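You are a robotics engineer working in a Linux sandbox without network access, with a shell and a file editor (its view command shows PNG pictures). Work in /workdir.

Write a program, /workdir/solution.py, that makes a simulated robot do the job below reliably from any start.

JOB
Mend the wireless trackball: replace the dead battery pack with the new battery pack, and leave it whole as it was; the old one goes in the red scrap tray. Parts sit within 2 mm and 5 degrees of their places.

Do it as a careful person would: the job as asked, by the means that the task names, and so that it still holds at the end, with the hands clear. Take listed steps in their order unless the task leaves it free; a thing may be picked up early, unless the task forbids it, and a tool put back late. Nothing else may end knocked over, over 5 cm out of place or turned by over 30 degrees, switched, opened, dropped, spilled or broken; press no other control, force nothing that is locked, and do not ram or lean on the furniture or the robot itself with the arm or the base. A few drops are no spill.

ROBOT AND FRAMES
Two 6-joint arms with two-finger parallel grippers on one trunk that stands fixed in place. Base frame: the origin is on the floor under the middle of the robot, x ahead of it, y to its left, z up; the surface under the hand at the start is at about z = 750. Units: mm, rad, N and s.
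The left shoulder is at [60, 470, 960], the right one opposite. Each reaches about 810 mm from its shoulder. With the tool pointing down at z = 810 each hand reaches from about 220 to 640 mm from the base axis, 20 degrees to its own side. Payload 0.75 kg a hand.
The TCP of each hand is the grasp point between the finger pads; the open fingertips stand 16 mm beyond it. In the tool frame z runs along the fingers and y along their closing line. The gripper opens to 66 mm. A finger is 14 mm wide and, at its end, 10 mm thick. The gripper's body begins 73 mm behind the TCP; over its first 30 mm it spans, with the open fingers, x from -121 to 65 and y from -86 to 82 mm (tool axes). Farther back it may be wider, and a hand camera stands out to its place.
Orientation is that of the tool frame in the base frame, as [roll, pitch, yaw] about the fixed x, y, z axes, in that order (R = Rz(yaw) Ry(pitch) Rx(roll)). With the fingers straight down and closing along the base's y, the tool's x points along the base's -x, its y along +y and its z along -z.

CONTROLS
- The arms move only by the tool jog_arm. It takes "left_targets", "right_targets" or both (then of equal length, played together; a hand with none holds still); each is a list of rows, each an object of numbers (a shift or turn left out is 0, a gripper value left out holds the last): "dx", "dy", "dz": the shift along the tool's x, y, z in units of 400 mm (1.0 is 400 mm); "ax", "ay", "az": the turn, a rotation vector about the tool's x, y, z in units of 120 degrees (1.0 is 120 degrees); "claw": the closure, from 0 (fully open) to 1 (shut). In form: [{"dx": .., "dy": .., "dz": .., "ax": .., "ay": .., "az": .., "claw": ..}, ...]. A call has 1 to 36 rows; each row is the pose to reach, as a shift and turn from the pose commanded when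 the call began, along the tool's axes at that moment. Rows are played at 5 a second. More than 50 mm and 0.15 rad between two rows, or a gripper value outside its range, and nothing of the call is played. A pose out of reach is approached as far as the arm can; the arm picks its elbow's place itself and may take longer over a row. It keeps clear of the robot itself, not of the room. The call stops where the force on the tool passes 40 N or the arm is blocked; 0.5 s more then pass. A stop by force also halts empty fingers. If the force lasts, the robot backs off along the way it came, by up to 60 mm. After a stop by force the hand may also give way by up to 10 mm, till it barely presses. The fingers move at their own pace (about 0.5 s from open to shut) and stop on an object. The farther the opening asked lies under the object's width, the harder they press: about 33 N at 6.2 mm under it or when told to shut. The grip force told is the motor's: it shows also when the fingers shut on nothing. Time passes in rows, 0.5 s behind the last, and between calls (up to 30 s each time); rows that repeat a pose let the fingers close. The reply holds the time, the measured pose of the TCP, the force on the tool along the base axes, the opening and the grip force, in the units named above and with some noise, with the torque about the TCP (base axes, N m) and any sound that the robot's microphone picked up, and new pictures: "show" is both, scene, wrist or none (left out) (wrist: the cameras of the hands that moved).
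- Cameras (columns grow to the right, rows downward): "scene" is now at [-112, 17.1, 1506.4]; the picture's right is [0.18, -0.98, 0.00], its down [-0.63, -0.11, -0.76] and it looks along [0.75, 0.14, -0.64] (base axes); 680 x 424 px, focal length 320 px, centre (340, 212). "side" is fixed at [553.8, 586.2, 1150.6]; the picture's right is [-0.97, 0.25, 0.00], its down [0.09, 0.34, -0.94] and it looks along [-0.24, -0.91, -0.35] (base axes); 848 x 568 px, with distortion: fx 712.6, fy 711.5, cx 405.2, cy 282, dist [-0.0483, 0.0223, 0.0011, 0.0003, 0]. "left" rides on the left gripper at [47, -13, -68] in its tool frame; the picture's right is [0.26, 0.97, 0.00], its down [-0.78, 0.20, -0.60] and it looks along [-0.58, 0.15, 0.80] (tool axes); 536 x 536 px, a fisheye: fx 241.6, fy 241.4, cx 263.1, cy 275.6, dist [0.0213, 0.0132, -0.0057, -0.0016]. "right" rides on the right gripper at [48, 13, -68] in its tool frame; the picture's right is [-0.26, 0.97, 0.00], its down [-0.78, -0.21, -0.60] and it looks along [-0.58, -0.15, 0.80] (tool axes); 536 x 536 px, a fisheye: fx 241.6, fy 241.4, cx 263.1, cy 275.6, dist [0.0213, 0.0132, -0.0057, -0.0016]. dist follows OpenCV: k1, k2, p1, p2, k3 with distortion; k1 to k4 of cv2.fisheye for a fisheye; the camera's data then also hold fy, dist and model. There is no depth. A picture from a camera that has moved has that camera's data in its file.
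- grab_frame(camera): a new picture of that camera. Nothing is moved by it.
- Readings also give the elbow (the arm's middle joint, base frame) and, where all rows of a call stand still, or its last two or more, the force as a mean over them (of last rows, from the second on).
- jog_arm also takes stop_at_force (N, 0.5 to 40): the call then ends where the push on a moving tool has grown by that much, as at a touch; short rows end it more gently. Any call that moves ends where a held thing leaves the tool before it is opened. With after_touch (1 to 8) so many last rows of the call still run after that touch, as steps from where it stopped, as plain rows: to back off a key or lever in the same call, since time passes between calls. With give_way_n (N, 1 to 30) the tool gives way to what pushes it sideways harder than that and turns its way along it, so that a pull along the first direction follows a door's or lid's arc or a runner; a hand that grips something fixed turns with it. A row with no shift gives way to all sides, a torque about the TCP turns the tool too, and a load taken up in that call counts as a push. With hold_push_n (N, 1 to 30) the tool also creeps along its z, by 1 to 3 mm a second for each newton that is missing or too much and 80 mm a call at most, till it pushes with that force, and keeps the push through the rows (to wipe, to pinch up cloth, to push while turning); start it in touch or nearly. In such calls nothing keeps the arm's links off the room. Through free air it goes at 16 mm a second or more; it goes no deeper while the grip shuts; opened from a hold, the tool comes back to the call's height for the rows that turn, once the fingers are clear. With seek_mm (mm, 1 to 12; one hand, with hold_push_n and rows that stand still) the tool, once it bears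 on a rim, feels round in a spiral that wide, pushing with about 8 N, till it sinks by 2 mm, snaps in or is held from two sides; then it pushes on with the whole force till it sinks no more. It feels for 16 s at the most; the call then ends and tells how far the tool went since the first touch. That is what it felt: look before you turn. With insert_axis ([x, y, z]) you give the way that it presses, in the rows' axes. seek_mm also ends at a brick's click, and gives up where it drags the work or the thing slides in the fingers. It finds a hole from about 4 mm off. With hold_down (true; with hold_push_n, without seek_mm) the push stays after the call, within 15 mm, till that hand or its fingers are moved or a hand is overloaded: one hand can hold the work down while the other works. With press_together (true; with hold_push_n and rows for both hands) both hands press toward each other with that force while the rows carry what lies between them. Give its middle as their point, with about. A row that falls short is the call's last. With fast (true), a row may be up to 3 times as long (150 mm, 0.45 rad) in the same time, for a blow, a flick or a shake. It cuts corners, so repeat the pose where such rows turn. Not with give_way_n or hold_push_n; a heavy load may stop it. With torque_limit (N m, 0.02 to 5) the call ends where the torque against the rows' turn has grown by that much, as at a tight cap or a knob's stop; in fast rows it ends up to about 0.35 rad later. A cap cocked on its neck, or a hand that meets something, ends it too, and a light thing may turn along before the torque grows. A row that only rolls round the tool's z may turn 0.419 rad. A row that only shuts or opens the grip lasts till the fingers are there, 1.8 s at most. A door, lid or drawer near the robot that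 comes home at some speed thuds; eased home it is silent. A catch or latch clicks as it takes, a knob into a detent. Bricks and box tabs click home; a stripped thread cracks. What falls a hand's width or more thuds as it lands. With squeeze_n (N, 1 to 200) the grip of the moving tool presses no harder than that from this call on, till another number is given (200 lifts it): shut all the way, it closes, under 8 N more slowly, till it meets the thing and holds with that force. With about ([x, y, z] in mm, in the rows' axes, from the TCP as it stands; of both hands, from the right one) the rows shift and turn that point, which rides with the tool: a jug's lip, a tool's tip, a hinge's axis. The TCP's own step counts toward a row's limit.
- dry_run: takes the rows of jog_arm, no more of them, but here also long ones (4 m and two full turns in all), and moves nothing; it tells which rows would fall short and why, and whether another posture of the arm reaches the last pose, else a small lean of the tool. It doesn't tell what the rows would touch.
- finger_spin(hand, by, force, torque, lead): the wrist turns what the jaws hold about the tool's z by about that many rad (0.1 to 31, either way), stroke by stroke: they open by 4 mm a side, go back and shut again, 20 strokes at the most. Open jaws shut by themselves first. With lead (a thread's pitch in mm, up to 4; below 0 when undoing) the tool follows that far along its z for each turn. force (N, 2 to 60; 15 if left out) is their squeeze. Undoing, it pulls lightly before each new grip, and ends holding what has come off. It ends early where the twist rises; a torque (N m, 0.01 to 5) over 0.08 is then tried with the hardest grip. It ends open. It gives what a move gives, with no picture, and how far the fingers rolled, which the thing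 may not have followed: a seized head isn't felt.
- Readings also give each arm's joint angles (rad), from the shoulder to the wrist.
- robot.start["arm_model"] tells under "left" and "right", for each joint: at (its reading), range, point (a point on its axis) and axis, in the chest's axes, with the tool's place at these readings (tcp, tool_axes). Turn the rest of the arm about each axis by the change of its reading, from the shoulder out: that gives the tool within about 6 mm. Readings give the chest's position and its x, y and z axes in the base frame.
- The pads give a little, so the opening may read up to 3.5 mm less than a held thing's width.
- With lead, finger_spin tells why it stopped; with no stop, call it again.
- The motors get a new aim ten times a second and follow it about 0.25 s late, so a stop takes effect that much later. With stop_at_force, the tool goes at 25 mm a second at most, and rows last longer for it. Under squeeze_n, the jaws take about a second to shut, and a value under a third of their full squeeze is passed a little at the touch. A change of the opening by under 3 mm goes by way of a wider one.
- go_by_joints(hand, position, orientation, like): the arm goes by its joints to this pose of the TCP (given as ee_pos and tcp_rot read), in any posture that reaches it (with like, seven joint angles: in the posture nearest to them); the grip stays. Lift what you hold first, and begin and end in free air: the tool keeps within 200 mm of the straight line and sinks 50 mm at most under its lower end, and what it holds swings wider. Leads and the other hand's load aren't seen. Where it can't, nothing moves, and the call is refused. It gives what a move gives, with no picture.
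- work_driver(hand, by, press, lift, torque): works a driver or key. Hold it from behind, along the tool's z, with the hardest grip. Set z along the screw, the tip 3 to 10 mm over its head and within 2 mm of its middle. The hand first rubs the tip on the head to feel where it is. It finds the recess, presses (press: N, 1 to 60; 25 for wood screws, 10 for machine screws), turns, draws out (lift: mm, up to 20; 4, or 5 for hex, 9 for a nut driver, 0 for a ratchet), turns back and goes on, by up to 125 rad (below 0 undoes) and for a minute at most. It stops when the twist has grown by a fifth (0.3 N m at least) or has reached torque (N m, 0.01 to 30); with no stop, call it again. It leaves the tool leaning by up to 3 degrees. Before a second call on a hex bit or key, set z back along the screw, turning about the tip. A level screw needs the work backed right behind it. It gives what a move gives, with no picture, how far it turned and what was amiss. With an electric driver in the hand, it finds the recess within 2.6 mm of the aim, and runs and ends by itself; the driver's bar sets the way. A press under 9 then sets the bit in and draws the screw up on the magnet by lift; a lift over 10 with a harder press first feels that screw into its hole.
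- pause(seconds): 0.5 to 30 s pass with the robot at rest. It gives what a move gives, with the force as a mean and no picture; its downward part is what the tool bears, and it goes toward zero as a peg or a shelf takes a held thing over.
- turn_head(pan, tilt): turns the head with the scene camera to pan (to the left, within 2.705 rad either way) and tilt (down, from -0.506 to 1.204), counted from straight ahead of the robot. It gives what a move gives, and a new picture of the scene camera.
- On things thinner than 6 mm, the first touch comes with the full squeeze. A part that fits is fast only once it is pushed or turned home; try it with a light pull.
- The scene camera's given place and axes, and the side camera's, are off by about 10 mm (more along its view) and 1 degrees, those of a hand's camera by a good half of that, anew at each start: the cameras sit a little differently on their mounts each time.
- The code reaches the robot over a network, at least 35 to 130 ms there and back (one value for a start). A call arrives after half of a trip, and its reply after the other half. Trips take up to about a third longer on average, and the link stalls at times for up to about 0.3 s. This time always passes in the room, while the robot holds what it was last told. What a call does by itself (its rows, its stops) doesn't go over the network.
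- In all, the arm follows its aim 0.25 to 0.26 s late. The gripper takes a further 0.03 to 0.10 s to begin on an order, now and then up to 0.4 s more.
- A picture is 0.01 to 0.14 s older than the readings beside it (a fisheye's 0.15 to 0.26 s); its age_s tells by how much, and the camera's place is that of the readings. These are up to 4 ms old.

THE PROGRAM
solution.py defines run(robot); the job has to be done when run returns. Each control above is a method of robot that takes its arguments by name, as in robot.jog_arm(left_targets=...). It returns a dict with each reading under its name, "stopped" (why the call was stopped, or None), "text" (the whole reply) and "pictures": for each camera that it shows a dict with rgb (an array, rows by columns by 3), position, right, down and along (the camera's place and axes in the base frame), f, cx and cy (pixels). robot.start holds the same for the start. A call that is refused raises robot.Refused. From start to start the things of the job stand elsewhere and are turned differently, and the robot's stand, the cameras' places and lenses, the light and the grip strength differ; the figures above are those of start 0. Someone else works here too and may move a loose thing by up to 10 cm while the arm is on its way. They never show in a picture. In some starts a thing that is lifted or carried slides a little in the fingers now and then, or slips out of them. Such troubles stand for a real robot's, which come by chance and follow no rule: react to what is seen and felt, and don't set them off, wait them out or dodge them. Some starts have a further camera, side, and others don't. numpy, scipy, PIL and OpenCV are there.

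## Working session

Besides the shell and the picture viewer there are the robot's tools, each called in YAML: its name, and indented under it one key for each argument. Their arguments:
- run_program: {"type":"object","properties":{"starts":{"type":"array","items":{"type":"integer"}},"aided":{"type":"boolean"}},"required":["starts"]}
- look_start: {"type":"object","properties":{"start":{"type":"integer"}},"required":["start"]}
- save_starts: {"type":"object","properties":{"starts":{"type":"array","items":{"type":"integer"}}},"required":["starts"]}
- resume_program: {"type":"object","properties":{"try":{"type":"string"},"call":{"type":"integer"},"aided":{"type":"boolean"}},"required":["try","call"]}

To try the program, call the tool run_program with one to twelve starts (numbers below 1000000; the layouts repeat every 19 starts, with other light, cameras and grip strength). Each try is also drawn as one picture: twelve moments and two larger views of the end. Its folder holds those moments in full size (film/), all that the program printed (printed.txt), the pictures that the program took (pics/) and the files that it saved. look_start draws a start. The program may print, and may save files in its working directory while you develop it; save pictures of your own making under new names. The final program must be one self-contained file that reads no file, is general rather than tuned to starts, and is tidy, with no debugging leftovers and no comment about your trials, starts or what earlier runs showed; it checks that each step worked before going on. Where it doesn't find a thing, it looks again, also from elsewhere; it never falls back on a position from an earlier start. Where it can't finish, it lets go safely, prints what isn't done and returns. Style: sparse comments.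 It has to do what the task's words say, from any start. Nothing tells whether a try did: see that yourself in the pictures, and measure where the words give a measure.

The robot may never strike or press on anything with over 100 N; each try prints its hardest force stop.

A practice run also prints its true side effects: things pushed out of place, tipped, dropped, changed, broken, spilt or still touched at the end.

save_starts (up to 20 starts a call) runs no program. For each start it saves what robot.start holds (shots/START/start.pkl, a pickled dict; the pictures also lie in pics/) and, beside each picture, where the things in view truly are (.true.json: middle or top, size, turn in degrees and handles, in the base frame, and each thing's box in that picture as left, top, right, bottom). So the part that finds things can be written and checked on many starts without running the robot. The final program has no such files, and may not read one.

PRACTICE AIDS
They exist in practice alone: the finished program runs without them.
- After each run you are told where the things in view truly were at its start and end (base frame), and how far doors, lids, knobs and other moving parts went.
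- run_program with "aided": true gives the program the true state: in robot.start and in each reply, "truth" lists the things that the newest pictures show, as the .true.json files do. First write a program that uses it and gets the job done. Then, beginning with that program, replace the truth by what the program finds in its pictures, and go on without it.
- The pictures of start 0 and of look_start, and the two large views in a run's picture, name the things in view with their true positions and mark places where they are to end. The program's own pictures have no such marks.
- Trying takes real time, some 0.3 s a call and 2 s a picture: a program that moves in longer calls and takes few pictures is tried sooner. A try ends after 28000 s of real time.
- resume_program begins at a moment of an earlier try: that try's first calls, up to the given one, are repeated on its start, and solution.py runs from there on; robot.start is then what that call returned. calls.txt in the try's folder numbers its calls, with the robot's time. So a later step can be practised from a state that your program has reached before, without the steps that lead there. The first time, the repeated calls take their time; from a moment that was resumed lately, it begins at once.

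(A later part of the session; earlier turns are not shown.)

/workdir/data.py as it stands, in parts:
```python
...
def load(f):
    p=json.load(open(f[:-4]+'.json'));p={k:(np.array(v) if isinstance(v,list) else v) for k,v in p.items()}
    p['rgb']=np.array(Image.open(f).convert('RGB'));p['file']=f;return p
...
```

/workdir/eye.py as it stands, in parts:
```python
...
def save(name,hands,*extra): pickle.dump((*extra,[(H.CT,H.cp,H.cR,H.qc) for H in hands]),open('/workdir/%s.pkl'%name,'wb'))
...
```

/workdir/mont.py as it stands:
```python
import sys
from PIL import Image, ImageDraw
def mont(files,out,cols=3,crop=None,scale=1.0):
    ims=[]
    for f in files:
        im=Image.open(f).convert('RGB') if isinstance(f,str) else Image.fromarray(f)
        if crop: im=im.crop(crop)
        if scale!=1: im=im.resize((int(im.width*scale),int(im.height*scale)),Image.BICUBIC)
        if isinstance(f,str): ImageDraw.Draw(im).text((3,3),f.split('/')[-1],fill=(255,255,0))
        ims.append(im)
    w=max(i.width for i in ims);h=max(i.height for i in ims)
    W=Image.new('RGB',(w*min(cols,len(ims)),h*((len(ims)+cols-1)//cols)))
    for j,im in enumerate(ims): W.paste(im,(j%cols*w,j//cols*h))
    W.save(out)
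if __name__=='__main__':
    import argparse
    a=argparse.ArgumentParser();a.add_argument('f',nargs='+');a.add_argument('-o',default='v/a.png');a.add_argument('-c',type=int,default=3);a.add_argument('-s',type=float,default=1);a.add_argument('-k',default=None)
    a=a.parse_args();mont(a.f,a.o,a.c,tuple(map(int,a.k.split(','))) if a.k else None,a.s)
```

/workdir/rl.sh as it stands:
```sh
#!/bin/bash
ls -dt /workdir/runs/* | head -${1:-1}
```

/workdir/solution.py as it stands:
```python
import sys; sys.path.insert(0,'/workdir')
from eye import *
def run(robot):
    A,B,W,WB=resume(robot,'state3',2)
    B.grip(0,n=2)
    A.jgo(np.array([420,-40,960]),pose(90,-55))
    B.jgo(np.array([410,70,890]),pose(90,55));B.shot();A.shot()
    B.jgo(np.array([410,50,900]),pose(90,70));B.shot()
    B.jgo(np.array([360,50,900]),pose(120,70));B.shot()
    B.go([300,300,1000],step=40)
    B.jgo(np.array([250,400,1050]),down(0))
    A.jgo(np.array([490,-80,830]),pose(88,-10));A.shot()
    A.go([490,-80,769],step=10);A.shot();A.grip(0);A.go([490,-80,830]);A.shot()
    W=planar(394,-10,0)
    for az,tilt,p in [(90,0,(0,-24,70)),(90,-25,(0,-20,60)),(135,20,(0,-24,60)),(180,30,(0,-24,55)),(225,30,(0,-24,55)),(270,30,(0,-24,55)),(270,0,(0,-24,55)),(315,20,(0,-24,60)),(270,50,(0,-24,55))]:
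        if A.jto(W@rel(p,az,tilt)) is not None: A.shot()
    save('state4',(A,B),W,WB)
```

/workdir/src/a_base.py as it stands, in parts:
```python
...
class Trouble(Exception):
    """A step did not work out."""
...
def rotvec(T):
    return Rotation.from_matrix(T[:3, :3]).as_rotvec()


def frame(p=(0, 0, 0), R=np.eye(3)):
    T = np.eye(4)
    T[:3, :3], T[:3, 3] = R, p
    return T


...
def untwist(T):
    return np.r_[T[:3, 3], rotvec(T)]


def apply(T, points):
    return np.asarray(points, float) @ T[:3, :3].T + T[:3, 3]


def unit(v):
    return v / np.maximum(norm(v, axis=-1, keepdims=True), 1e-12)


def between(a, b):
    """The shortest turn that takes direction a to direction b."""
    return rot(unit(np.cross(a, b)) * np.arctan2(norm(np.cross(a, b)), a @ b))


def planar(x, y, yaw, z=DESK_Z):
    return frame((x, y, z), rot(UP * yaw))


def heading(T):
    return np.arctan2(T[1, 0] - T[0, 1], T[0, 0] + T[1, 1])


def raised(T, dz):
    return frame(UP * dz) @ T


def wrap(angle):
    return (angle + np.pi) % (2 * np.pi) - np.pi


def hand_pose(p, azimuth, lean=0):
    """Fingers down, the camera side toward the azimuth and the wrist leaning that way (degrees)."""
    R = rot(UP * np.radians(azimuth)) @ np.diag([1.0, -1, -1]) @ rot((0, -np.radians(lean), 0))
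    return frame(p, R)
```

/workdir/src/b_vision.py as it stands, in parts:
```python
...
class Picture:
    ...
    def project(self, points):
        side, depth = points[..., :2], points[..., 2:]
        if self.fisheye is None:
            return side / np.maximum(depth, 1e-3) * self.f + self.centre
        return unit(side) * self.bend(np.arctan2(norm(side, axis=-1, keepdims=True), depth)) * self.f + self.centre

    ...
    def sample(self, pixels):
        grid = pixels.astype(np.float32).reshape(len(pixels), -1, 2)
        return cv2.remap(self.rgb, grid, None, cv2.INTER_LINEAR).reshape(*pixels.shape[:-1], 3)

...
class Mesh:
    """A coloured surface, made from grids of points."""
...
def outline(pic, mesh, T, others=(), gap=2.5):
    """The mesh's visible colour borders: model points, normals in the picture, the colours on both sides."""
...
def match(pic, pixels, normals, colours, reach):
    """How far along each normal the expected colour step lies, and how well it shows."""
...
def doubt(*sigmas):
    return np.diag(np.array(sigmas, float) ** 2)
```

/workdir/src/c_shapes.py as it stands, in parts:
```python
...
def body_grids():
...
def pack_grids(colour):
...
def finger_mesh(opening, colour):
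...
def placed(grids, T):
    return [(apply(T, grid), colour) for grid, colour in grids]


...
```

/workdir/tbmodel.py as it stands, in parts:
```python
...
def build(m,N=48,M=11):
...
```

```bash
cd /workdir; cat > src/d_arm.py <<'E'
# ---------------------------------------------------------------- arms

JOINTS = [0, 1, 3, 4, 5, 6]
WIDEST = 66.0
LEVEL = [2, 3, 4]


class Arm:
    """One arm with its camera. Poses are the joint readings plus offsets learnt from things standing on the desk."""

    def __init__(self, robot, side):
        self.robot, self.side = robot, side
        start, model = robot.start, robot.start["arm_model"][side]
        chest = frame(start["chest position"], np.array(start["chest axes"]).T)
        self.zero, self.limits = np.array(model["at"])[JOINTS], np.array(model["range"])[JOINTS]
        self.pivots = apply(chest, model["point"])[JOINTS]
        self.axes = unit(np.array(model["axis"])[JOINTS] @ chest[:3, :3].T)
        self.tool = chest @ frame(model["tcp"], Rotation.from_matrix(np.array(model["tool_axes"]).T).as_matrix())
        self.wrist = apply(inv(self.tool), self.pivots[4]) * UP
        self.bias, self.unsure = np.zeros(6), doubt(.01, .015, .02, .05, .05, .03)
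        self.lag = np.array([[-2, -32, -10, -4, -3, -4], [2, 12, 10, 4, 3, 4]]) / 1000
        self.q = np.array(start[side + "_joint angles"])[JOINTS]
        self.read(start)
        self.aim, self.trail = self.q.copy(), np.zeros(6)
        self.clicked = False
        self.mount = self.find_mount(Picture(start["pictures"][side]))

    def find_mount(self, pic):
        """The tool's pose in the camera's frame, from where the fingers show."""
        nominal, mesh = inv(pic.place) @ self.forward(self.q)[0], finger_mesh(WIDEST, BLACK)
        points, normals, colours = outline(pic, mesh, nominal, gap=5)
        outward = 4 * normals * np.where(colours[0] == BLACK, 1, -1)[:, None]
        shifts = np.mgrid[-18:19:2, -18:19:2, -18:19:2].reshape(3, -1).T
        pixels = pic.project(apply(nominal, points + shifts[:, None]))
        outside, inside = (np.log(pic.sample(pixels + s * outward).max(-1) + 10) for s in (1, -1))
        score = np.clip(outside - inside, -.7, .7).mean(1) - 2e-4 * (shifts ** 2).sum(1)
        start = nominal @ frame(shifts[score.argmax()])
        return fit(pic, mesh, nominal, doubt(8, 8, 8, .006, .006, .006), start=start)[0]

    def forward(self, q):
        """The tool's pose and Jacobian."""
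        R, shift, axes, pivots = np.eye(3), np.zeros(3), [], []
        for axis, pivot, angle in zip(self.axes, self.pivots, q - self.zero):
            axes.append(R @ axis)
            pivots.append(R @ pivot + shift)
            R = R @ rot(axis * angle)
            shift = pivots[-1] - R @ pivot
        T = frame(shift, R) @ self.tool
        return T, np.vstack([np.cross(axes, T[:3, 3] - pivots).T, np.transpose(axes)])

    def solve(self, goal, q):
        """The joint readings near q that put the tool at the goal, or None."""
        q = q.copy()
        for _ in range(25):
            T, jacobian = self.forward(q + self.bias)
            step = np.linalg.solve(jacobian, np.r_[goal[:3, 3] - T[:3, 3], rotvec(goal @ inv(T))])
            q += step * min(1, .3 / max(abs(step).max(), 1e-9))
            if abs(step).max() < 1e-4:
                free = (q > self.limits[:, 0] + .06).all() and (q < self.limits[:, 1] - .06).all()
                return q if free and q[2] > .25 and q[4] > .2 else None
        return None

    def stretch(self, T):
        return norm(apply(T, self.wrist) - self.pivots[1])

    @property
    def pose(self):
        return self.forward(self.q + self.bias)[0]

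    def read(self, reply):
        """Takes in a reply; the joint angles are refined by the finer position reading."""
        q = np.array(reply[self.side + "_joint angles"])[JOINTS]
        T, jacobian = self.forward(q)
        turned = Rotation.from_euler("xyz", reply[self.side + "_tcp_rot"]).as_matrix() @ T[:3, :3].T
        error = np.r_[reply[self.side + "_ee_pos"] - T[:3, 3], rotvec(turned)]
        weighted = jacobian.T * np.repeat([6e-5, 1], 3)
        q += np.linalg.solve(weighted @ jacobian + np.eye(6), weighted @ error)
        self.unsure = self.unsure + doubt(1, 1, 1, 2, 2, 2) * (4e-5 * min(norm(q - self.q), 1) + 1e-6)
        self.q, self.opening = q, reply[self.side + "_opening"]
        self.force = np.array(reply.get(self.side + "_mean force", reply[self.side + "_ft_force"]))
        self.clicked = "click" in reply["text"].lower() if "text" in reply else False

    def sync(self):
        """Makes the commanded pose known, by naming it outright."""
        self.aim = self.q + self.trail
        T = self.forward(self.aim)[0]
        self.read(self.robot.go_by_joints(
            hand=self.side, position=T[:3, 3].tolist(), like=np.insert(self.aim, 2, 0).tolist(),
            orientation=Rotation.from_matrix(T[:3, :3]).as_euler("xyz").tolist()))

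    def play(self, aims, opening=None, **options):
        """Sends joint aims as rows, with more rows between them where a step would be too long."""
        steps = [self.aim]
        for aim in aims:
            last = steps[-1]
            change = untwist(inv(self.forward(last)[0]) @ self.forward(aim)[0])
            count = int(max(norm(change[:3]) / 42, norm(change[3:]) / .135)) + 1
            steps += [last + (aim - last) * (i + 1) / count for i in range(count)]
        for first in range(1, len(steps), 36):
            back, rows = inv(self.forward(self.aim)[0]), []
            for self.aim in steps[first:first + 36]:
                change = untwist(back @ self.forward(self.aim)[0]) / np.repeat([400, np.radians(120)], 3)
                rows.append(dict(zip(("dx", "dy", "dz", "ax", "ay", "az"), change.tolist())))
                if opening is not None:
                    rows[-1]["claw"] = float(1 - opening / WIDEST)
            reply = self.robot.jog_arm(**{self.side + "_targets": rows}, **options)
            self.read(reply)
            if reply["stopped"]:
                self.trail = np.zeros(6)
                self.sync()
                raise Trouble(f"the {self.side} arm was stopped: {reply['stopped']}")

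    def route(self, goal, step=25, begin=None):
        """Joint readings along a straight line to the goal, rolling whichever way the wrist allows, or None."""
        begin = self.q if begin is None else begin
        ends = self.forward(begin + self.bias)[0], goal
        leans = [rotvec(between(-UP, T[:3, 2])) for T in ends]
        yaws = [np.arctan2(*(rot(-lean) @ T[:3, 0])[1::-1]) for lean, T in zip(leans, ends)]
        short = wrap(yaws[1] - yaws[0])
        for turn in (short, short - np.copysign(2 * np.pi, short)):
            shift, tip = goal[:3, 3] - ends[0][:3, 3], leans[1] - leans[0]
            count = int(max(norm(shift) / step, np.hypot(turn, norm(tip)) / .125)) + 1
            path = [begin]
            for share in np.arange(1, count + 1) / count:
                R = rot(leans[0] + share * tip) @ hand_pose(0, np.degrees(yaws[0] + share * turn))[:3, :3]
                q = self.solve(frame(ends[0][:3, 3] + share * shift, R), path[-1])
                if q is None or abs(q - path[-1]).max() > .45:
                    break
                path.append(q)
            else:
                return path
        return None

    def move(self, goal, step=25, free=True, **options):
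        """Goes straight to the goal, aiming ahead of each joint by its friction, which free moves measure anew."""
        path = self.route(goal, step)
        if path is None:
            raise Trouble(f"the {self.side} hand cannot reach {goal[:3, 3].round()}")
        aims, run = [], np.zeros(6)
        self.trail = np.clip(self.aim - self.q, *self.lag)
        for before, after in zip(path, path[1:]):
            change = after - before
            run = np.where(change * run > 0, run + change, change)
            self.trail = np.where(abs(run) > 6e-4, np.where(run > 0, self.lag[1], self.lag[0]), self.trail)
            aims.append(after + self.trail)
        self.play(aims + aims[-1:] * 2, **options)
        if free:
            for way, moved in enumerate((run < -.006, run > .006)):
                self.lag[way] += .7 * moved * np.clip(self.aim - self.q - self.lag[way], -.008, .008)

    def grip(self, opening, squeeze=25):
        self.play([self.aim] * 5, opening, squeeze_n=squeeze)

    def look(self):
        reply = self.robot.grab_frame(camera=self.side)
        self.read(reply)
        pic = Picture(reply["pictures"][self.side])
        pic.place = self.pose @ inv(self.mount)
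        pic.fingers = [(finger_mesh(self.opening, HIDDEN), self.mount)]
        return pic

    def measure(self, pic, mesh, pose, slack, others=(), reaches=(8, 5, 3, 3)):
        """Fits a thing that rests on the desk; its height and level correct the joint offsets."""
        T, jacobian = self.forward(self.q + self.bias)
        lever = np.cross(jacobian[3:].T, pose[:3, 3] - T[:3, 3]).T
        effect = -np.vstack([jacobian[:3] + lever, jacobian[3:]])[LEVEL]
        spread = doubt(slack, slack, .3, .008, .008, slack / 60)
        spread[2:5, 2:5] += effect @ self.unsure @ effect.T
        axes = np.kron(np.eye(2), pose[:3, :3])
        prior = inv(pic.place) @ pose
        seen, posterior, share = fit(pic, mesh, prior, axes.T @ spread @ axes, [*pic.fingers, *others], reaches)
        if share < .45:
            return None
        gain = self.unsure @ effect.T @ inv(spread[2:5, 2:5])
        self.bias = self.bias + gain @ (axes @ untwist(inv(prior) @ seen))[LEVEL]
        self.unsure = self.unsure - gain @ (spread - axes @ posterior @ axes.T)[2:5, 2:5] @ gain.T
        pic.place = self.pose @ inv(self.mount)
        found = pic.place @ seen
        return frame((*found[:2, 3], pose[2, 3]), rot(UP * heading(found @ inv(pose))) @ pose[:3, :3])


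E
cat > src/z_debug.py <<'E'

# ---------------------------------------------------------------- debug
import pickle as _pk
from PIL import Image as _Im
np.set_printoptions(precision=2,suppress=True,linewidth=200)
_log=open('log.txt','w');_st=dict(t=0,n=0,fit=None,calls=0)
def say(*a): print('%6.1f'%_st['t'],*a,file=_log,flush=True)
def deg(T): return np.degrees(rotvec(T))
def show(T): return '%s %s'%(T[:3,3].round(1),np.degrees(Rotation.from_matrix(T[:3,:3]).as_euler('xyz')).round(1))
def _wrap(cls,name,after):
    f=getattr(cls,name)
    def g(*a,**k):
        r=f(*a,**k);after(r,*a,**k);return r
    setattr(cls,name,g)
def _read(r,s,reply):
    _st['t']=reply['clock'];_st['reply']=reply
    ex=[(k,reply[k]) for k in reply if not k.startswith(('left','right','chest','head ')) and k not in ('clock','stopped','text','pictures','truth','arm_model')]
    if ex or reply.get('stopped'): say('   !!',ex,reply.get('stopped'))
    if 'click' in reply.get('text','').lower() and not ex: say('   !! text',[l for l in reply['text'].split('\n') if 'click' in l.lower()])
_wrap(Arm,'read',_read)
def _move(r,s,goal,*a,**k):
    say('move',s.side[0],s.pose[:3,3].round(1),'err',(s.pose[:3,3]-goal[:3,3]).round(1),deg(s.pose@inv(goal)).round(1),'F',s.force.round(),'op',s.opening,'lag',((s.aim-s.q)*1000).round().astype(int))
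_wrap(Arm,'move',_move)
_wrap(Arm,'grip',lambda r,s,*a,**k:say('grip',s.side[0],a,s.opening,s.pose[:3,3].round(1)))
_wrap(Arm,'measure',lambda r,s,*a,**k:say('   measure',s.side[0],None if r is None else show(r),'q %.2f'%_st['fit'][2],'#%d'%_st['n'],'bias',(s.bias*1000).round().astype(int)))
_fit=fit
def draw(pic,mesh,T,others,S=320):
    P,n,c=outline(pic,mesh,T,others);u=pic.project(apply(T,P));U=pic.project(apply(T,mesh.points))
    m=(U.min(0)+U.max(0))/2;h=min((U.max(0)-U.min(0)).max()/2+15,300);k=S/2/h
    M=np.array([[k,0,-k*(m[0]-h)],[0,k,-k*(m[1]-h)]]);im=cv2.warpAffine(pic.rgb.astype(np.uint8),M,(S,S),flags=cv2.INTER_CUBIC)
    if len(u)>1:
        for a,e,g in zip(u,*match(pic,u,n,c,3)): cv2.circle(im,tuple(int(round(v*16)) for v in M@[*a,1]),12,(0,255,0) if g>.15 and abs(e)<1.2 else (255,0,255),-1,cv2.LINE_AA,4)
    return im
def fit(pic,mesh,prior,spread,others=(),*a,**k):
    r=_fit(pic,mesh,prior,spread,others,*a,**k);_st['n']+=1;_st['fit']=r
    im=draw(pic,mesh,r[0],others);cv2.putText(im,'%d t%.0f q%.2f'%(_st['n'],_st['t'],r[2]),(3,14),0,.5,(255,255,0),1)
    _Im.fromarray(im).save('fit%03d.jpg'%_st['n'],quality=88);return r
E
cat > build.sh <<'E'
#!/bin/sh
# build.sh x.py : parts + debug + experiment ; build.sh : parts + debug ; build.sh final : parts only
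cd /workdir
if [ "$1" = final ]; then cat src/[a-y]_*.py > solution.py; else cat src/[a-z]_*.py $1 > solution.py; fi
python3 -m py_compile solution.py
E
chmod +x build.sh
cat > x1.py <<'E'
def revive(robot,start,name=None):
    s0=_pk.load(open('/workdir/shots/%d/start.pkl'%start,'rb'));now=robot.pause(seconds=.5)
    class R: pass
    f=R();f.start=s0;arms=[Arm(f,h) for h in ('right','left')]
    st=_pk.load(open('/workdir/%s.pkl'%name,'rb')) if name else None
    for i,a in enumerate(arms):
        a.robot=robot
        if st: a.__dict__.update(st[0][i])
        a.read(now)
    return (*arms,*(st[1] if st else ()))
def keep(name,arms,*extra): _pk.dump(([{k:v for k,v in a.__dict__.items() if k!='robot'} for a in arms],extra),open('/workdir/%s.pkl'%name,'wb'))
OPEN=Mesh(*body_grids(),*placed(pack_grids(SLATE),PACK_SEAT));BODY=Mesh(*body_grids());DEAD=Mesh(*pack_grids(SLATE));NEW=Mesh(*pack_grids(GREEN))
E
cat x1.py > x.py; cat >> x.py <<'E'
def run(robot):
    A,B=revive(robot,2)
    A.move(hand_pose((394,-30,850),270,0),free=False);A.sync();B.sync();say('sync',A.aim-A.q,B.aim-B.q)
    A.move(hand_pose((394,-30,840),90,0),opening=40)
    W=planar(395,-10,0)
    W=A.measure(A.look(),OPEN,W,15,reaches=(20,14,10,7,5,3,3))
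    for z in (70,55,45,38,31.5):
        A.move(W@hand_pose((0,-24,z),90,0),step=8);W=A.measure(A.look(),OPEN,W,3);say('tool in body',show(inv(W)@A.pose))
    A.grip(0,20);W=A.measure(A.look(),OPEN,W,3);say('tool in body',show(inv(W)@A.pose))
    for i in range(3):
        A.move(raised(A.pose,3),step=2,free=False);pic=A.look()
        T,C,q=fit(pic,BODY,inv(pic.place)@W,doubt(5,5,5,.05,.05,.05),pic.fingers+[(DEAD,inv(pic.place)@W@PACK_SEAT)]);say('body',show(pic.place@T),q)
    keep('s5',(A,B),W)
E
./build.sh x.py
```

```text
(no output)
```

resume_program:
  try: "013_start2"
  call: 133

```text
start 2: the program crashed; ended at 216 s after 2 calls; force stops 0; side effects: none; picture: runs/014_start2/film.png
truly, at the start (base frame, mm): wireless trackball middle [401.0, 5.0, 772.0], turned -91.0 degrees; new battery pack middle [318.0, 109.0, 757.0], turned -27.0 degrees; palm cover middle [370.0, 6.0, 775.0], turned -91.0 degrees; red scrap tray top [390.0, -135.0, 754.0], turned -90.0 degrees; scrap tray middle [390.0, -135.0, 760.0], turned -90.0 degrees; instruction card middle [432.0, -303.0, 751.0], turned -91.0 degrees; lid middle [670.0, 45.0, 960.0], turned -90.0 degrees; cross screwdriver middle [575.0, -265.0, 765.0], turned -76.0 degrees; game case middle [650.0, -86.0, 785.0], turned -101.0 degrees; game case middle [650.0, -83.0, 771.0], turned -84.0 degrees; water bottle middle [670.0, 45.0, 856.0], turned -90.0 degrees; game case middle [650.0, -80.0, 757.0], turned -95.0 degrees; mug middle [610.0, 145.0, 797.0], turned -150.0 degrees
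truly, at the end (base frame, mm): wireless trackball middle [398.0, 3.0, 772.0], turned 0.0 degrees; new battery pack middle [318.0, 109.0, 757.0], turned -27.0 degrees; palm cover middle [483.0, -73.0, 764.0], turned 2.0 degrees; dead battery pack middle [398.0, -21.0, 765.0], turned 0.0 degrees; red scrap tray top [390.0, -135.0, 754.0], turned -90.0 degrees; scrap tray middle [390.0, -135.0, 760.0], turned -90.0 degrees; game case middle [650.0, -86.0, 785.0], turned -101.0 degrees; game case middle [650.0, -83.0, 771.0], turned -84.0 degrees; game case middle [650.0, -80.0, 757.0], turned -95.0 degrees; instruction card middle [432.0, -303.0, 751.0], turned -91.0 degrees; cross screwdriver middle [575.0, -265.0, 765.0], turned -76.0 degrees; mug middle [610.0, 145.0, 797.0], turned -150.0 degrees; water bottle middle [670.0, 45.0, 856.0], turned -90.0 degrees; lid middle [670.0, 45.0, 960.0], turned -90.0 degrees; sponge middle [568.0, 275.0, 766.0]; top pedestal drawer middle [593.0, -80.0, 503.0], slid to 0.0 (shut 0.0, open 455.0)
truly, parts that move: top pedestal drawer slides from 0 (shut) to 455 (open) mm: 0 at the start, 0 to 0 on the way, 0 at the end; red game controller right stick turns from -22 (shut) to 22 (open) degrees: 0 at the start, 0 to 0 on the way, 0 at the end
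Traceback (most recent call last):
  File "solution.py", line 577, in run
    A.move(hand_pose((394,-30,850),270,0),free=False);A.sync();B.sync();say('sync',A.aim-A.q,B.aim-B.q)
    ~~~~~~^^^^^^^^^^^^^^^^^^^^^^^^^^^^^^^^^^^^^^^^^^^
  File "solution.py", line 538, in g
    r=f(*a,**k);after(r,*a,**k);return r
  File "solution.py", line 490, in move
    self.play(aims + aims[-1:] * 2, **options)
    ~~~~~~~~~^^^^^^^^^^^^^^^^^^^^^^^^^^^^^^^^^
  File "solution.py", line 450, in play
    reply = self.robot.jog_arm(**{self.side + "_targets": rows}, **options)
Refused: row 1 steps farther than a row can; nothing moved
```

```bash
cd /workdir; d=$(sh rl.sh); echo $d; cat $d/log.txt; tail -n 1 $d/calls.txt; python3 mont.py $d/fit*.jpg -c 6 -o v/a.png
```

```text
/workdir/runs/014_start2
134 214.8 s pause
```

View /workdir/v/a.png

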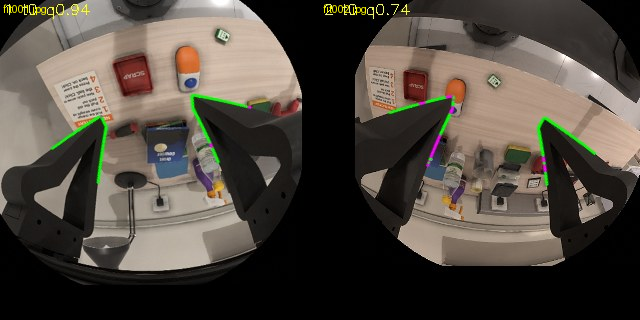

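```bash
cd /workdir; sed -i 's/^        a.read(now)$/        a.read(now)\n        if not st: a.aim=a.q.copy()/' x1.py x.py; ./build.sh x.py
```

```text
(no output)
```

resume_program:
  try: "013_start2"
  call: 133

```text
start 2: the program crashed; ended at 227 s after 6 calls; force stops 0; side effects: none; picture: runs/015_start2/film.png
truly, at the start (base frame, mm): wireless trackball middle [401.0, 5.0, 772.0], turned -91.0 degrees; new battery pack middle [318.0, 109.0, 757.0], turned -27.0 degrees; palm cover middle [370.0, 6.0, 775.0], turned -91.0 degrees; red scrap tray top [390.0, -135.0, 754.0], turned -90.0 degrees; scrap tray middle [390.0, -135.0, 760.0], turned -90.0 degrees; instruction card middle [432.0, -303.0, 751.0], turned -91.0 degrees; lid middle [670.0, 45.0, 960.0], turned -90.0 degrees; cross screwdriver middle [575.0, -265.0, 765.0], turned -76.0 degrees; game case middle [650.0, -86.0, 785.0], turned -101.0 degrees; game case middle [650.0, -83.0, 771.0], turned -84.0 degrees; water bottle middle [670.0, 45.0, 856.0], turned -90.0 degrees; game case middle [650.0, -80.0, 757.0], turned -95.0 degrees; mug middle [610.0, 145.0, 797.0], turned -150.0 degrees
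truly, at the end (base frame, mm): wireless trackball middle [398.0, 3.0, 772.0], turned 0.0 degrees; new battery pack middle [318.0, 109.0, 757.0], turned -27.0 degrees; palm cover middle [483.0, -73.0, 764.0], turned 2.0 degrees; dead battery pack middle [398.0, -21.0, 765.0], turned 0.0 degrees; red scrap tray top [390.0, -135.0, 754.0], turned -90.0 degrees; scrap tray middle [390.0, -135.0, 760.0], turned -90.0 degrees; game case middle [650.0, -86.0, 785.0], turned -101.0 degrees; game case middle [650.0, -83.0, 771.0], turned -84.0 degrees; game case middle [650.0, -80.0, 757.0], turned -95.0 degrees; water bottle middle [670.0, 45.0, 856.0], turned -90.0 degrees; mug middle [610.0, 145.0, 797.0], turned -150.0 degrees; instruction card middle [432.0, -303.0, 751.0], turned -91.0 degrees; cross screwdriver middle [575.0, -265.0, 765.0], turned -76.0 degrees; lid middle [670.0, 45.0, 960.0], turned -90.0 degrees; sponge middle [568.0, 275.0, 766.0]; top pedestal drawer middle [593.0, -80.0, 503.0], slid to 0.0 (shut 0.0, open 455.0)
truly, parts that move: top pedestal drawer slides from 0 (shut) to 455 (open) mm: 0 at the start, 0 to 0 on the way, 0 at the end
Traceback (most recent call last):
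  File "solution.py", line 581, in run
    W=A.measure(A.look(),OPEN,W,15,reaches=(20,14,10,7,5,3,3))
                ~~~~~~^^
  File "solution.py", line 500, in look
    self.read(reply)
    ~~~~~~~~~^^^^^^^
  File "solution.py", line 538, in g
    r=f(*a,**k);after(r,*a,**k);return r
  File "solution.py", line 416, in read
    q = np.array(reply[self.side + "_joint angles"])[JOINTS]
                 ~~~~~^^^^^^^^^^^^^^^^^^^^^^^^^^^^^
KeyError: 'right_joint angles'
```

```bash
cd /workdir; d=$(sh rl.sh); echo $d; cat $d/log.txt; tail -n 1 $d/calls.txt; python3 mont.py $d/fit*.jpg -c 6 -o v/a.png
```

```text
/workdir/runs/015_start2
 218.4 move r [394.4 -31.8 841.9] err [ 0.4 -1.8 -8.1] [-0.7  0.7  0.1] F [-6. -9.  1.] op 65.8 lag [ 5 -6 -3 -6 -2 10]
 220.1 sync [ 0.   -0.01 -0.01  0.    0.    0.  ] [ 0.  0. -0. -0.  0.  0.]
 226.6 move r [389.4 -33.9 827.4] err [ -4.6  -3.9 -12.6] [-1.2  1.2  0.2] F [ 3.  4. -3.] op 40.0 lag [  1 -47  -5   1  -2   8]
139 226.8 s grab_frame
```

View /workdir/v/a.png

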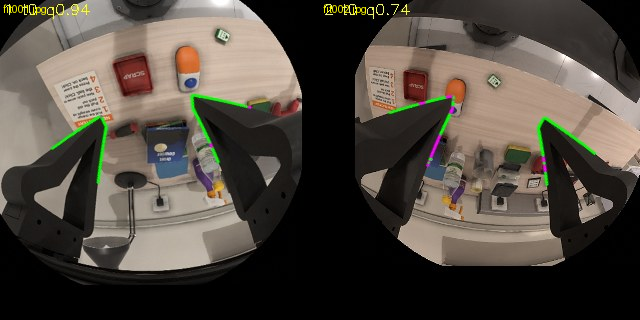

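```bash
cd /workdir; python3 - <<'E'
s=open('src/d_arm.py').read()
s=s.replace('''        reply = self.robot.grab_frame(camera=self.side)
        self.read(reply)
        pic = Picture(reply["pictures"][self.side])
''','''        pic = Picture(self.robot.grab_frame(camera=self.side)["pictures"][self.side])
''')
open('src/d_arm.py','w').write(s)
E
cat > x.py <<'E'
def run(robot):
    rng=np.random.default_rng(0);out=[]
    arms=[Arm(robot,h) for h in ('right','left')]
    for A,sg in zip(arms,(-1,1)):
        q=A.q.copy();A.sync();say('sync',(A.aim-A.q)*1000,(A.q-q)*1000)
        A.move(hand_pose((260,sg*400,1000),180,0))
    for A,sg in zip(arms,(-1,1)):
        for k in range(7):
            while True:
                T=hand_pose((rng.uniform(280,420),sg*rng.uniform(-60,200),rng.uniform(860,900)),rng.uniform(0,360),rng.uniform(-20,20))
                if A.stretch(T)<585 and A.route(T) is not None: break
            for i,d in enumerate(((0,0,0),(0,0,-20),(0,0,-5),(1,-1,-3),(0,0,12))):
                T=frame(d)@T;q=A.q.copy();A.move(T,step=25 if i==0 else 6);out.append((sg,i,q,A.q.copy(),A.aim.copy(),A.pose[:3,3]-T[:3,3]))
            for t in (1,3): 
                if k<2: q=A.q.copy();A.read(robot.pause(seconds=t));say('creep',t,((A.q-q)*1000).round(1))
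        A.move(hand_pose((260,sg*400,1000),180,0))
    _pk.dump(out,open('lag.pkl','wb'))
E
./build.sh x.py
```

```text
(no output)
```

run_program:
  starts: [2,5,11]
  aided: true

```text
start 2: the program ran to its end; ended at 195 s after 85 calls; force stops 0; side effects: none; picture: runs/016_start2/film.png
truly, at the start (base frame, mm): wireless trackball middle [401.0, 5.0, 772.0], turned -91.0 degrees; new battery pack middle [318.0, 109.0, 757.0], turned -27.0 degrees; palm cover middle [370.0, 6.0, 775.0], turned -91.0 degrees; red scrap tray top [390.0, -135.0, 754.0], turned -90.0 degrees; scrap tray middle [390.0, -135.0, 760.0], turned -90.0 degrees; instruction card middle [432.0, -303.0, 751.0], turned -91.0 degrees; lid middle [670.0, 45.0, 960.0], turned -90.0 degrees; cross screwdriver middle [575.0, -265.0, 765.0], turned -76.0 degrees; game case middle [650.0, -86.0, 785.0], turned -101.0 degrees; game case middle [650.0, -83.0, 771.0], turned -84.0 degrees; water bottle middle [670.0, 45.0, 856.0], turned -90.0 degrees; game case middle [650.0, -80.0, 757.0], turned -95.0 degrees; mug middle [610.0, 145.0, 797.0], turned -150.0 degrees
truly, at the end (base frame, mm): wireless trackball middle [401.0, 5.0, 772.0], turned -91.0 degrees; new battery pack middle [318.0, 109.0, 757.0], turned -27.0 degrees; palm cover middle [370.0, 6.0, 775.0], turned -91.0 degrees; red scrap tray top [390.0, -135.0, 754.0], turned -90.0 degrees; instruction card middle [432.0, -303.0, 751.0], turned -91.0 degrees; scrap tray middle [390.0, -135.0, 760.0], turned -90.0 degrees; sponge middle [568.0, 275.0, 766.0]; red game controller right stick middle [621.0, 419.0, 801.0], turned to 0.0 degrees (shut -22.0, open 22.0); cross screwdriver middle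 [575.0, -265.0, 765.0], turned -76.0 degrees; red game controller middle [607.0, 445.0, 771.0], turned -90.0 degrees; red game controller left stick middle [644.0, 497.0, 796.0], turned to 0.0 degrees (shut -22.0, open 22.0)
truly, parts that move: red game controller right stick turns from -22 (shut) to 22 (open) degrees: 0 at the start, 0 to 0 on the way, 0 at the end; red game controller left stick turns from -22 (shut) to 22 (open) degrees: 0 at the start, 0 to 0 on the way, 0 at the end; top pedestal drawer slides from 0 (shut) to 455 (open) mm: 0 at the start, 0 to 0 on the way, 0 at the end; label printer lid turns from 0 (shut) to 105 (open) degrees: -0 at the start, -0 to -0 on the way, -0 at the end

start 5: the program ran to its end; ended at 188 s after 85 calls; force stops 0; side effects: none; picture: runs/016_start5/film.png
truly, at the start (base frame, mm): wireless trackball middle [481.0, -56.0, 772.0], turned -88.0 degrees; new battery pack middle [518.0, 12.0, 757.0], turned -159.0 degrees; palm cover middle [450.0, -58.0, 775.0], turned -88.0 degrees; red scrap tray top [440.0, -185.0, 754.0], turned -90.0 degrees; scrap tray middle [440.0, -185.0, 760.0], turned -90.0 degrees; sponge middle [618.0, 225.0, 766.0]; mug middle [660.0, 95.0, 797.0], turned -150.0 degrees; instruction card middle [473.0, -332.0, 751.0], turned -94.0 degrees; lid middle [720.0, -5.0, 960.0], turned -90.0 degrees; water bottle middle [720.0, -5.0, 856.0], turned -90.0 degrees; print button middle [732.0, 204.0, 803.0], slid to -0.0 (shut 0.0, open 2.0)
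truly, at the end (base frame, mm): wireless trackball middle [481.0, -56.0, 772.0], turned -88.0 degrees; new battery pack middle [518.0, 12.0, 757.0], turned -159.0 degrees; palm cover middle [450.0, -58.0, 775.0], turned -88.0 degrees; red scrap tray top [440.0, -185.0, 754.0], turned -90.0 degrees; instruction card middle [473.0, -332.0, 751.0], turned -94.0 degrees; scrap tray middle [440.0, -185.0, 760.0], turned -90.0 degrees
truly, parts that move: print button slides from 0 (shut) to 2 (open) mm: -0 at the start, -0 to -0 on the way, -0 at the end; top pedestal drawer slides from 0 (shut) to 455 (open) mm: 0 at the start, 0 to 0 on the way, 0 at the end; red game controller right stick turns from -22 (shut) to 22 (open) degrees: 0 at the start, 0 to 0 on the way, 0 at the end; red game controller direction pad slides from 0 (shut) to 2 (open) mm: -0 at the start, -0 to -0 on the way, -0 at the end; red game controller left stick turns from -22 (shut) to 22 (open) degrees: 0 at the start, 0 to 0 on the way, 0 at the end

start 11: the program ran to its end; ended at 187 s after 85 calls; force stops 0; side effects: none; picture: runs/016_start11/film.png
truly, at the start (base frame, mm): wireless trackball middle [326.0, -31.0, 772.0], turned -54.0 degrees; new battery pack middle [303.0, 225.0, 757.0], turned -38.0 degrees; palm cover middle [301.0, -49.0, 775.0], turned -54.0 degrees; red scrap tray top [267.0, 99.0, 754.0], turned 3.0 degrees; instruction card middle [349.0, -232.0, 751.0], turned -110.0 degrees; cross screwdriver middle [525.0, -265.0, 765.0], turned -76.0 degrees; game case middle [600.0, -86.0, 785.0], turned -101.0 degrees; game case middle [600.0, -83.0, 771.0], turned -84.0 degrees; lid middle [620.0, 45.0, 960.0], turned -90.0 degrees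; game case middle [600.0, -80.0, 757.0], turned -95.0 degrees; scrap tray middle [267.0, 99.0, 760.0], turned 3.0 degrees; sponge middle [518.0, 275.0, 766.0]; mug middle [560.0, 145.0, 797.0], turned -150.0 degrees; water bottle middle [620.0, 45.0, 856.0], turned -90.0 degrees; print button middle [632.0, 254.0, 803.0], slid to -0.0 (shut 0.0, open 2.0); red game controller button 2 middle [591.0, 382.0, 789.0], slid to -0.0 (shut 0.0, open 2.0)
truly, at the end (base frame, mm): wireless trackball middle [326.0, -31.0, 772.0], turned -54.0 degrees; new battery pack middle [303.0, 225.0, 757.0], turned -38.0 degrees; palm cover middle [301.0, -49.0, 775.0], turned -54.0 degrees; red scrap tray top [267.0, 99.0, 754.0], turned 3.0 degrees; instruction card middle [349.0, -232.0, 751.0], turned -110.0 degrees; red game controller right stick middle [571.0, 419.0, 801.0], turned to 0.0 degrees (shut -22.0, open 22.0); sponge middle [518.0, 275.0, 766.0]; red game controller middle [557.0, 445.0, 771.0], turned -90.0 degrees; scrap tray middle [267.0, 99.0, 760.0], turned 3.0 degrees; cross screwdriver middle [525.0, -265.0, 765.0], turned -76.0 degrees; red game controller left stick middle [594.0, 497.0, 796.0], turned to 0.0 degrees (shut -22.0, open 22.0); marker pen middle [525.0, 610.0, 759.0], turned -102.0 degrees; print button middle [632.0, 254.0, 803.0], slid to -0.0 (shut 0.0, open 2.0)
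truly, parts that move: print button slides from 0 (shut) to 2 (open) mm: -0 at the start, -0 to -0 on the way, -0 at the end; red game controller button 2 slides from 0 (shut) to 2 (open) mm: -0 at the start, -0 to -0 on the way, -0 at the end; red game controller right stick turns from -22 (shut) to 22 (open) degrees: 0 at the start, 0 to 0 on the way, 0 at the end; red game controller button 1 slides from 0 (shut) to 2 (open) mm: -0 at the start, -0 to -0 on the way, -0 at the end; label printer lid turns from 0 (shut) to 105 (open) degrees: -0 at the start, -0 to -0 on the way, -0 at the end; red game controller left stick turns from -22 (shut) to 22 (open) degrees: 0 at the start, 0 to 0 on the way, 0 at the end; red game controller right shoulder button slides from 0 (shut) to 2 (open) mm: -0 at the start, -0 to -0 on the way, -0 at the end; red game controller right trigger button slides from 0 (shut) to 4 (open) mm: -0 at the start, -0 to -0 on the way, -0 at the end
```

```bash
cd /workdir; d=$(ls -d runs/*_start2 | tail -1); echo $d; head -42 $d/log.txt; grep -h -E 'creep|sync' runs/016*/log.txt
```

```text
runs/016_start2
   1.6 sync [-0.34 -3.18 -0.42  0.73  0.44 -0.14] [ 0.34  3.18  0.42 -0.73 -0.44  0.14]
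   5.1 move r [ 258.  -400.1 1000.7] err [-2.  -0.1  0.7] [ 0.2 -0.3  0.2] F [5. 2. 1.] op 65.8 lag [ -3 -20   4   3  -2  -1]
   6.0 sync [-0.48 -3.06  0.88  0.85 -0.3  -0.2 ] [ 0.48  3.06 -0.88 -0.85  0.3   0.2 ]
   9.7 move l [ 257.1  400.5 1000.3] err [-2.9  0.5  0.3] [-0.1 -0.3 -0.1] F [ 5. -2.  2.] op 65.9 lag [ -5 -18   1   4  -3  -5]
  13.8 move r [ 406.3 -100.3  880.2] err [-1.5 -2.6 -9. ] [-0.9  1.  -0.3] F [-4. -6.  0.] op 65.8 lag [  4  -4 -12  -9  -2   3]
  15.3 move r [ 405.9 -100.3  862.7] err [-1.9 -2.5 -6.5] [-0.9  0.6  0.2] F [1. 1. 3.] op 65.8 lag [ 3 -3  0 -7 -5  8]
  16.5 move r [406.7 -98.6 862.1] err [-1.  -0.9 -2.1] [-0.4  0.1  0.1] F [ 3.  3. -0.] op 65.8 lag [  2 -29  -2  -3  -6   6]
  17.8 move r [408.4 -99.8 858.4] err [-0.3 -1.1 -2.8] [-0.1  0.3 -0.2] F [1. 2. 3.] op 65.8 lag [-1 -3 -1  2 -4 -4]
  19.4 move r [406.9 -99.7 864.2] err [-1.8 -1.  -8.9] [-0.8  0.9  0. ] F [ 0. -1. -4.] op 65.8 lag [  3 -44 -10  -1  -1   1]
  21.1 creep 1 [-0.1 -0.9 -1.3 -0.3  0.5  0.9]
  24.7 creep 3 [ 0.6 -2.3 -2.  -0.5  0.9  0.1]
  28.8 move r [ 304.2 -164.2  880. ] err [-0.4  0.2 -1.7] [ 0.1  0.3 -0.4] F [ 4.  6. -2.] op 65.8 lag [ -1 -35   0  -2   5   5]
  30.7 move r [ 304.7 -164.5  861.6] err [ 0.1 -0.1 -0.1] [-0.1 -0.1  0.1] F [1. 1. 3.] op 65.8 lag [ 2  1  0 -3 -4 -1]
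  31.9 move r [ 304.9 -164.3  856.3] err [ 0.3  0.1 -0.4] [-0.3  0.   0.1] F [0. 1. 3.] op 65.8 lag [-3 -3  5  4 -8 -2]
  33.2 move r [ 306.1 -165.2  853.7] err [0.6 0.3 0. ] [-0.  -0.2  0.1] F [0. 1. 3.] op 65.8 lag [-3 -2  1  3 -5 -1]
  34.7 move r [ 306.1 -165.3  864.8] err [ 0.5  0.1 -0.9] [-0.2  0.1 -0.3] F [ 0.  0. -4.] op 65.8 lag [ -1 -39  -6   1   0   0]
  36.3 creep 1 [-0.3 -0.5 -1.2 -0.6  0.4  0. ]
  39.9 creep 3 [-0.3 -1.4 -2.2 -0.   1.8 -0.1]
  44.7 move r [283.8  25.8 882.4] err [-0.1 -1.9 -4.4] [-0.6 -0.1 -0. ] F [ -4. -10.  -0.] op 65.8 lag [  2  -6 -15   0   4  -4]
  46.3 move r [284.5  27.8 865.8] err [ 0.5  0.1 -1.1] [-0.3 -0.1 -0. ] F [1. 1. 3.] op 65.8 lag [ -2 -10   8   4 -12  -4]
  47.6 move r [283.9  27.3 860.5] err [-0.1 -0.4 -1.3] [-0.1 -0.1  0. ] F [0. 1. 2.] op 65.8 lag [ -2 -11   3   5  -8  -4]
  48.8 move r [284.4  27.5 859. ] err [-0.6  0.8  0.2] [ 0.1 -0.2  0. ] F [1. 2. 3.] op 65.8 lag [-5 -8  3  6 -5 -6]
  50.3 move r [284.3  26.5 864.7] err [-0.7 -0.2 -6.1] [-0.6  0.3 -0. ] F [-0. -0. -4.] op 65.8 lag [ -3 -51  -9   2   2  -4]
  53.4 move r [ 333.7 -199.2  901.4] err [-0.   0.1  2.1] [ 0.3 -0.1 -0.2] F [ 5.  5. -1.] op 65.8 lag [ -1 -37   3  -1  -5  -3]
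  55.2 move r [ 333.8 -199.2  880.8] err [0.1 0.  1.6] [ 0.2 -0.2  0.1] F [1. 1. 3.] op 65.8 lag [ 3 -3  1 -3 -4  0]
  56.7 move r [ 333.4 -199.4  875.4] err [-0.3 -0.2  1.2] [0.  0.  0.1] F [1. 1. 3.] op 65.8 lag [ 3 -2  2 -3 -8  7]
  58.0 move r [ 334.6 -200.5  871.3] err [-0.1 -0.2  0.1] [-0.1  0.1  0.1] F [0. 1. 3.] op 65.8 lag [-1 -3  2 -2 -9 -1]
  59.4 move r [ 335.3 -200.2  883.7] err [0.5 0.1 0.5] [ 0.2 -0.3 -0.2] F [ 1.  0. -4.] op 65.8 lag [ -1 -36 -12  -1   7   1]
  61.9 move r [375.3 -42.  862. ] err [-1.1 -0.9 -3.4] [-0.3  0.2 -0.3] F [-6. -8. -0.] op 65.8 lag [  2  -6 -17  -1   9 -10]
  63.6 move r [376.2 -40.3 844.4] err [-0.2  0.8 -1. ] [-0.  -0.   0.3] F [1. 1. 3.] op 65.8 lag [-2 -8  4  1 -8 -4]
  64.8 move r [375.8 -41.3 838.7] err [-0.6 -0.2 -1.7] [ 0.  -0.1  0.1] F [1. 2. 3.] op 65.8 lag [-2 -7 -3  1  0  5]
  66.0 move r [376.7 -41.  838.4] err [-0.7  1.1  1. ] [ 0.1 -0.1  0. ] F [-6. -7.  1.] op 65.8 lag [ -3  -6 -15  -1   0  -7]
  67.5 move r [375.8 -43.  843.4] err [-1.6 -0.9 -6. ] [-0.6  0.3  0.2] F [ 0. -0. -5.] op 65.8 lag [ -3 -47 -17   1   8  -5]
  70.8 move r [323.2 -66.6 894.8] err [-0.2 -0.3 -0.8] [-0.2  0.2  0.2] F [ 5.  8. -2.] op 65.8 lag [  2 -45   0  -2   5  -1]
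  72.7 move r [322.8 -66.3 876.5] err [-0.6 -0.   0.9] [ 0.2  0.  -0.2] F [1. 1. 3.] op 65.8 lag [ 2 -3 -4 -5  0  2]
  74.0 move r [323.2 -65.9 871.1] err [-0.2  0.4  0.6] [-0.  -0.1 -0.1] F [1. 0. 2.] op 65.8 lag [ 1 -4 -1 -1 -2 -5]
  75.2 move r [323.4 -66.5 868. ] err [-1.   0.8  0.4] [-0.  -0.1  0. ] F [0. 1. 3.] op 65.8 lag [-4 -4 -2  1 -3 -6]
  76.7 move r [324.6 -66.7 880.3] err [0.2 0.6 0.7] [-0.2  0.1 -0.1] F [-0.  0. -5.] op 65.8 lag [ -2 -48  -8   1  -1  -3]
  84.1 move r [359.4 -24.4 882. ] err [-0.6 -0.7 -1.8] [-0.2  0.   0.3] F [-6. -8. -0.] op 65.8 lag [ -2  -5 -17   2   5   7]
  85.9 move r [359.7 -22.9 863.8] err [-0.3  0.8 -0. ] [-0.1  0.2 -0.1] F [1. 1. 2.] op 65.8 lag [-2 -9  5 -1 -8  4]
  87.2 move r [360.1 -23.1 859. ] err [0.1 0.6 0.2] [ 0.   0.1 -0.1] F [1. 2. 3.] op 65.8 lag [-1 -9  7 -3 -9 -5]
  88.4 move r [361.1 -25.1 854.7] err [ 0.1 -0.4 -1.1] [-0.   0.1 -0.2] F [1. 2. 3.] op 65.8 lag [ 0 -8  3 -3 -6 -4]
   1.7 sync [-0.18 -4.08 -0.21 -1.16  0.29  0.01] [ 0.18  4.08  0.21  1.16 -0.29 -0.01]
   5.9 sync [-0.02 -2.47 -2.99  0.48  0.83  0.08] [ 0.02  2.47  2.99 -0.48 -0.83 -0.08]
  19.8 creep 1 [-0.1 -0.9 -1.5  0.1  1.2  0.7]
  23.4 creep 3 [ 0.3 -1.9 -2.1  0.2  0.9 -0.2]
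  34.3 creep 1 [ 0.3 -0.4 -1.5 -0.1  0.7  0.2]
  37.9 creep 3 [-1.2 -2.2 -2.8  0.2  1.3 -0.6]
 104.2 creep 1 [ 0.3  0.1 -2.2  0.1  0.5  0. ]
 107.7 creep 3 [ 0.4 -1.1 -2.   0.3  1.4  0. ]
 117.6 creep 1 [ 0.9 -0.9 -1.6  0.9  1.   1.6]
 121.2 creep 3 [ 0.4 -2.2 -0.7  0.2 -0.1 -0.1]
   1.6 sync [-0.34 -3.18 -0.42  0.73  0.44 -0.14] [ 0.34  3.18  0.42 -0.73 -0.44  0.14]
   6.0 sync [-0.48 -3.06  0.88  0.85 -0.3  -0.2 ] [ 0.48  3.06 -0.88 -0.85  0.3   0.2 ]
  21.1 creep 1 [-0.1 -0.9 -1.3 -0.3  0.5  0.9]
  24.7 creep 3 [ 0.6 -2.3 -2.  -0.5  0.9  0.1]
  36.3 creep 1 [-0.3 -0.5 -1.2 -0.6  0.4  0. ]
  39.9 creep 3 [-0.3 -1.4 -2.2 -0.   1.8 -0.1]
 107.7 creep 1 [-0.2 -0.3 -1.5  0.1  0.4 -0.2]
 111.3 creep 3 [ 0.1 -0.9 -1.5  1.2  0.1 -0.2]
 121.9 creep 1 [ 0.  -0.6 -1.9  0.3  1.2 -0.2]
 125.5 creep 3 [ 0.6 -2.4 -1.1  0.5  0.2 -0. ]
   1.9 sync [ 0.02 -0.69 -0.29  0.01  0.54  0.01] [-0.02  0.69  0.29 -0.01 -0.54 -0.01]
   5.7 sync [-0.09 -4.43 -2.28 -0.41  2.21 -0.41] [ 0.09  4.43  2.28  0.41 -2.21  0.41]
  20.2 creep 1 [ 0.2 -1.2 -1.3  0.4 -0.2 -0.2]
  23.8 creep 3 [ 0.7 -1.7 -3.  -0.2  1.1  0. ]
  34.8 creep 1 [ 0.  -1.4 -1.1 -0.4  0.5  0.2]
  38.3 creep 3 [-0.4 -1.6 -2.4  0.1  1.5 -0.1]
 105.0 creep 1 [-0.4 -0.9 -1.6  0.3  0.1  0.6]
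 108.6 creep 3 [-0.3 -1.6 -1.6 -0.   1.2 -0.8]
 118.7 creep 1 [-0.1 -0.8 -1.2 -0.6  0.3 -0.2]
 122.3 creep 3 [ 0.3 -2.1 -1.3  0.  -0.2 -0.1]
```

```bash
cd /workdir; cat > lib.py <<'E'
import pickle,glob,sys,time,json
exec(''.join(open(f).read() for f in sorted(glob.glob('/workdir/src/[a-y]_*.py'))))
np.set_printoptions(precision=2,suppress=True,linewidth=200)
def fake(i):
    class R: pass
    f=R();f.start=pickle.load(open('/workdir/shots/%d/start.pkl'%i,'rb'));return f
E
python3 - <<'E'
from lib import *
for st in (2,5,11):
    D=pickle.load(open(f'runs/016_start{st}/lag.pkl','rb'));f=fake(st)
    arms={-1:Arm(f,'right'),1:Arm(f,'left')}
    for sg in (-1,1):
        A=arms[sg];rows=[]
        for s,i,q0,q,aim,err in D:
            if s!=sg or i==0: continue
            T,J=A.forward(q);rows.append((q-q0,aim-q,abs(J[2,1]),abs(J[2,2])))
        d=np.array([r[0] for r in rows]);lag=np.array([r[1] for r in rows])*1000;r1=np.array([r[2] for r in rows]);r2=np.array([r[3] for r in rows])
        out=[]
        for j in range(6):
            ok=abs(d[:,j])>.003;x=((r1 if j==1 else r2)-(500 if j==1 else 280))/100
            X=np.c_[np.ones(len(d)),np.sign(d[:,j]),x,x*np.sign(d[:,j])][ok][:,:4 if j in(1,2) else 2]
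            c=np.linalg.lstsq(X,lag[ok,j],rcond=None)[0];out.append('J%d %s r%.1f'%(j,c.round(1),(X@c-lag[ok,j]).std() if ok.sum() else 0))
        print(st,sg,*out)
print(r1.round(),r2.round(),A.wrist,A.stretch(A.pose),A.q)
E
```

```text
2 -1 J0 [-0.7  0.7] r0.8 J1 [-26.4  20.5  -6.1   2.1] r2.1 J2 [-4.   5.5  1.5  3.3] r3.3 J3 [-0.8  1.4] r2.3 J4 [-1.9  3.7] r3.3 J5 [0.9 2.7] r2.4
2 1 J0 [0.7 1.7] r0.5 J1 [-26.6  19.3  -5.2   1.2] r1.8 J2 [-3.7  3.7  7.  -5.5] r5.0 J3 [-0.   1.2] r2.2 J4 [-1.5  1.5] r5.1 J5 [1.7 1.6] r2.4
5 -1 J0 [0.1 3.1] r0.8 J1 [-25.9  20.9  -4.    2.5] r1.9 J2 [-6.3  7.7 -0.6 -0.7] r3.6 J3 [-0.1 -0.5] r1.1 J4 [0.4 4.7] r3.6 J5 [0.5 1.8] r2.6
5 1 J0 [0.1 1.2] r1.1 J1 [-26.3  18.6  -4.3   0.5] r2.4 J2 [-3.   6.2 12.7  5.5] r3.9 J3 [0.4 0.8] r1.7 J4 [-0.1  3.9] r3.9 J5 [-0.4  1.5] r3.0
11 -1 J0 [-0.8  1.7] r1.6 J1 [-25.2  19.8  -6.5   4.2] r2.7 J2 [-5.6  7.8 -0.  -7.9] r4.1 J3 [-0.7 -0.2] r1.7 J4 [-1.9  3. ] r4.3 J5 [-1.6  1.5] r3.4
11 1 J0 [0.7 1.6] r0.6 J1 [-26.4  19.1  -6.5   0.3] r2.5 J2 [-5.3  6.9  0.3  5.9] r6.5 J3 [-0.2 -0.1] r2.1 J4 [-1.2  3.7] r4.7 J5 [-0.5  2. ] r2.6
[568. 571. 572. 574. 473. 474. 479. 479. 553. 553. 554. 552. 421. 423. 423. 423. 464. 464. 464. 464. 515. 515. 518. 517. 474. 472. 472. 474.] [299. 300. 300. 303. 229. 230. 235. 237. 289. 288. 288. 288. 255. 254. 252. 257. 279. 277. 275. 278. 289. 289. 289. 291. 276. 273. 270. 275.] [  -0.      0.   -199.71] 494.1079400823522 [0.72 0.2  1.43 0.   1.53 0.72]
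```

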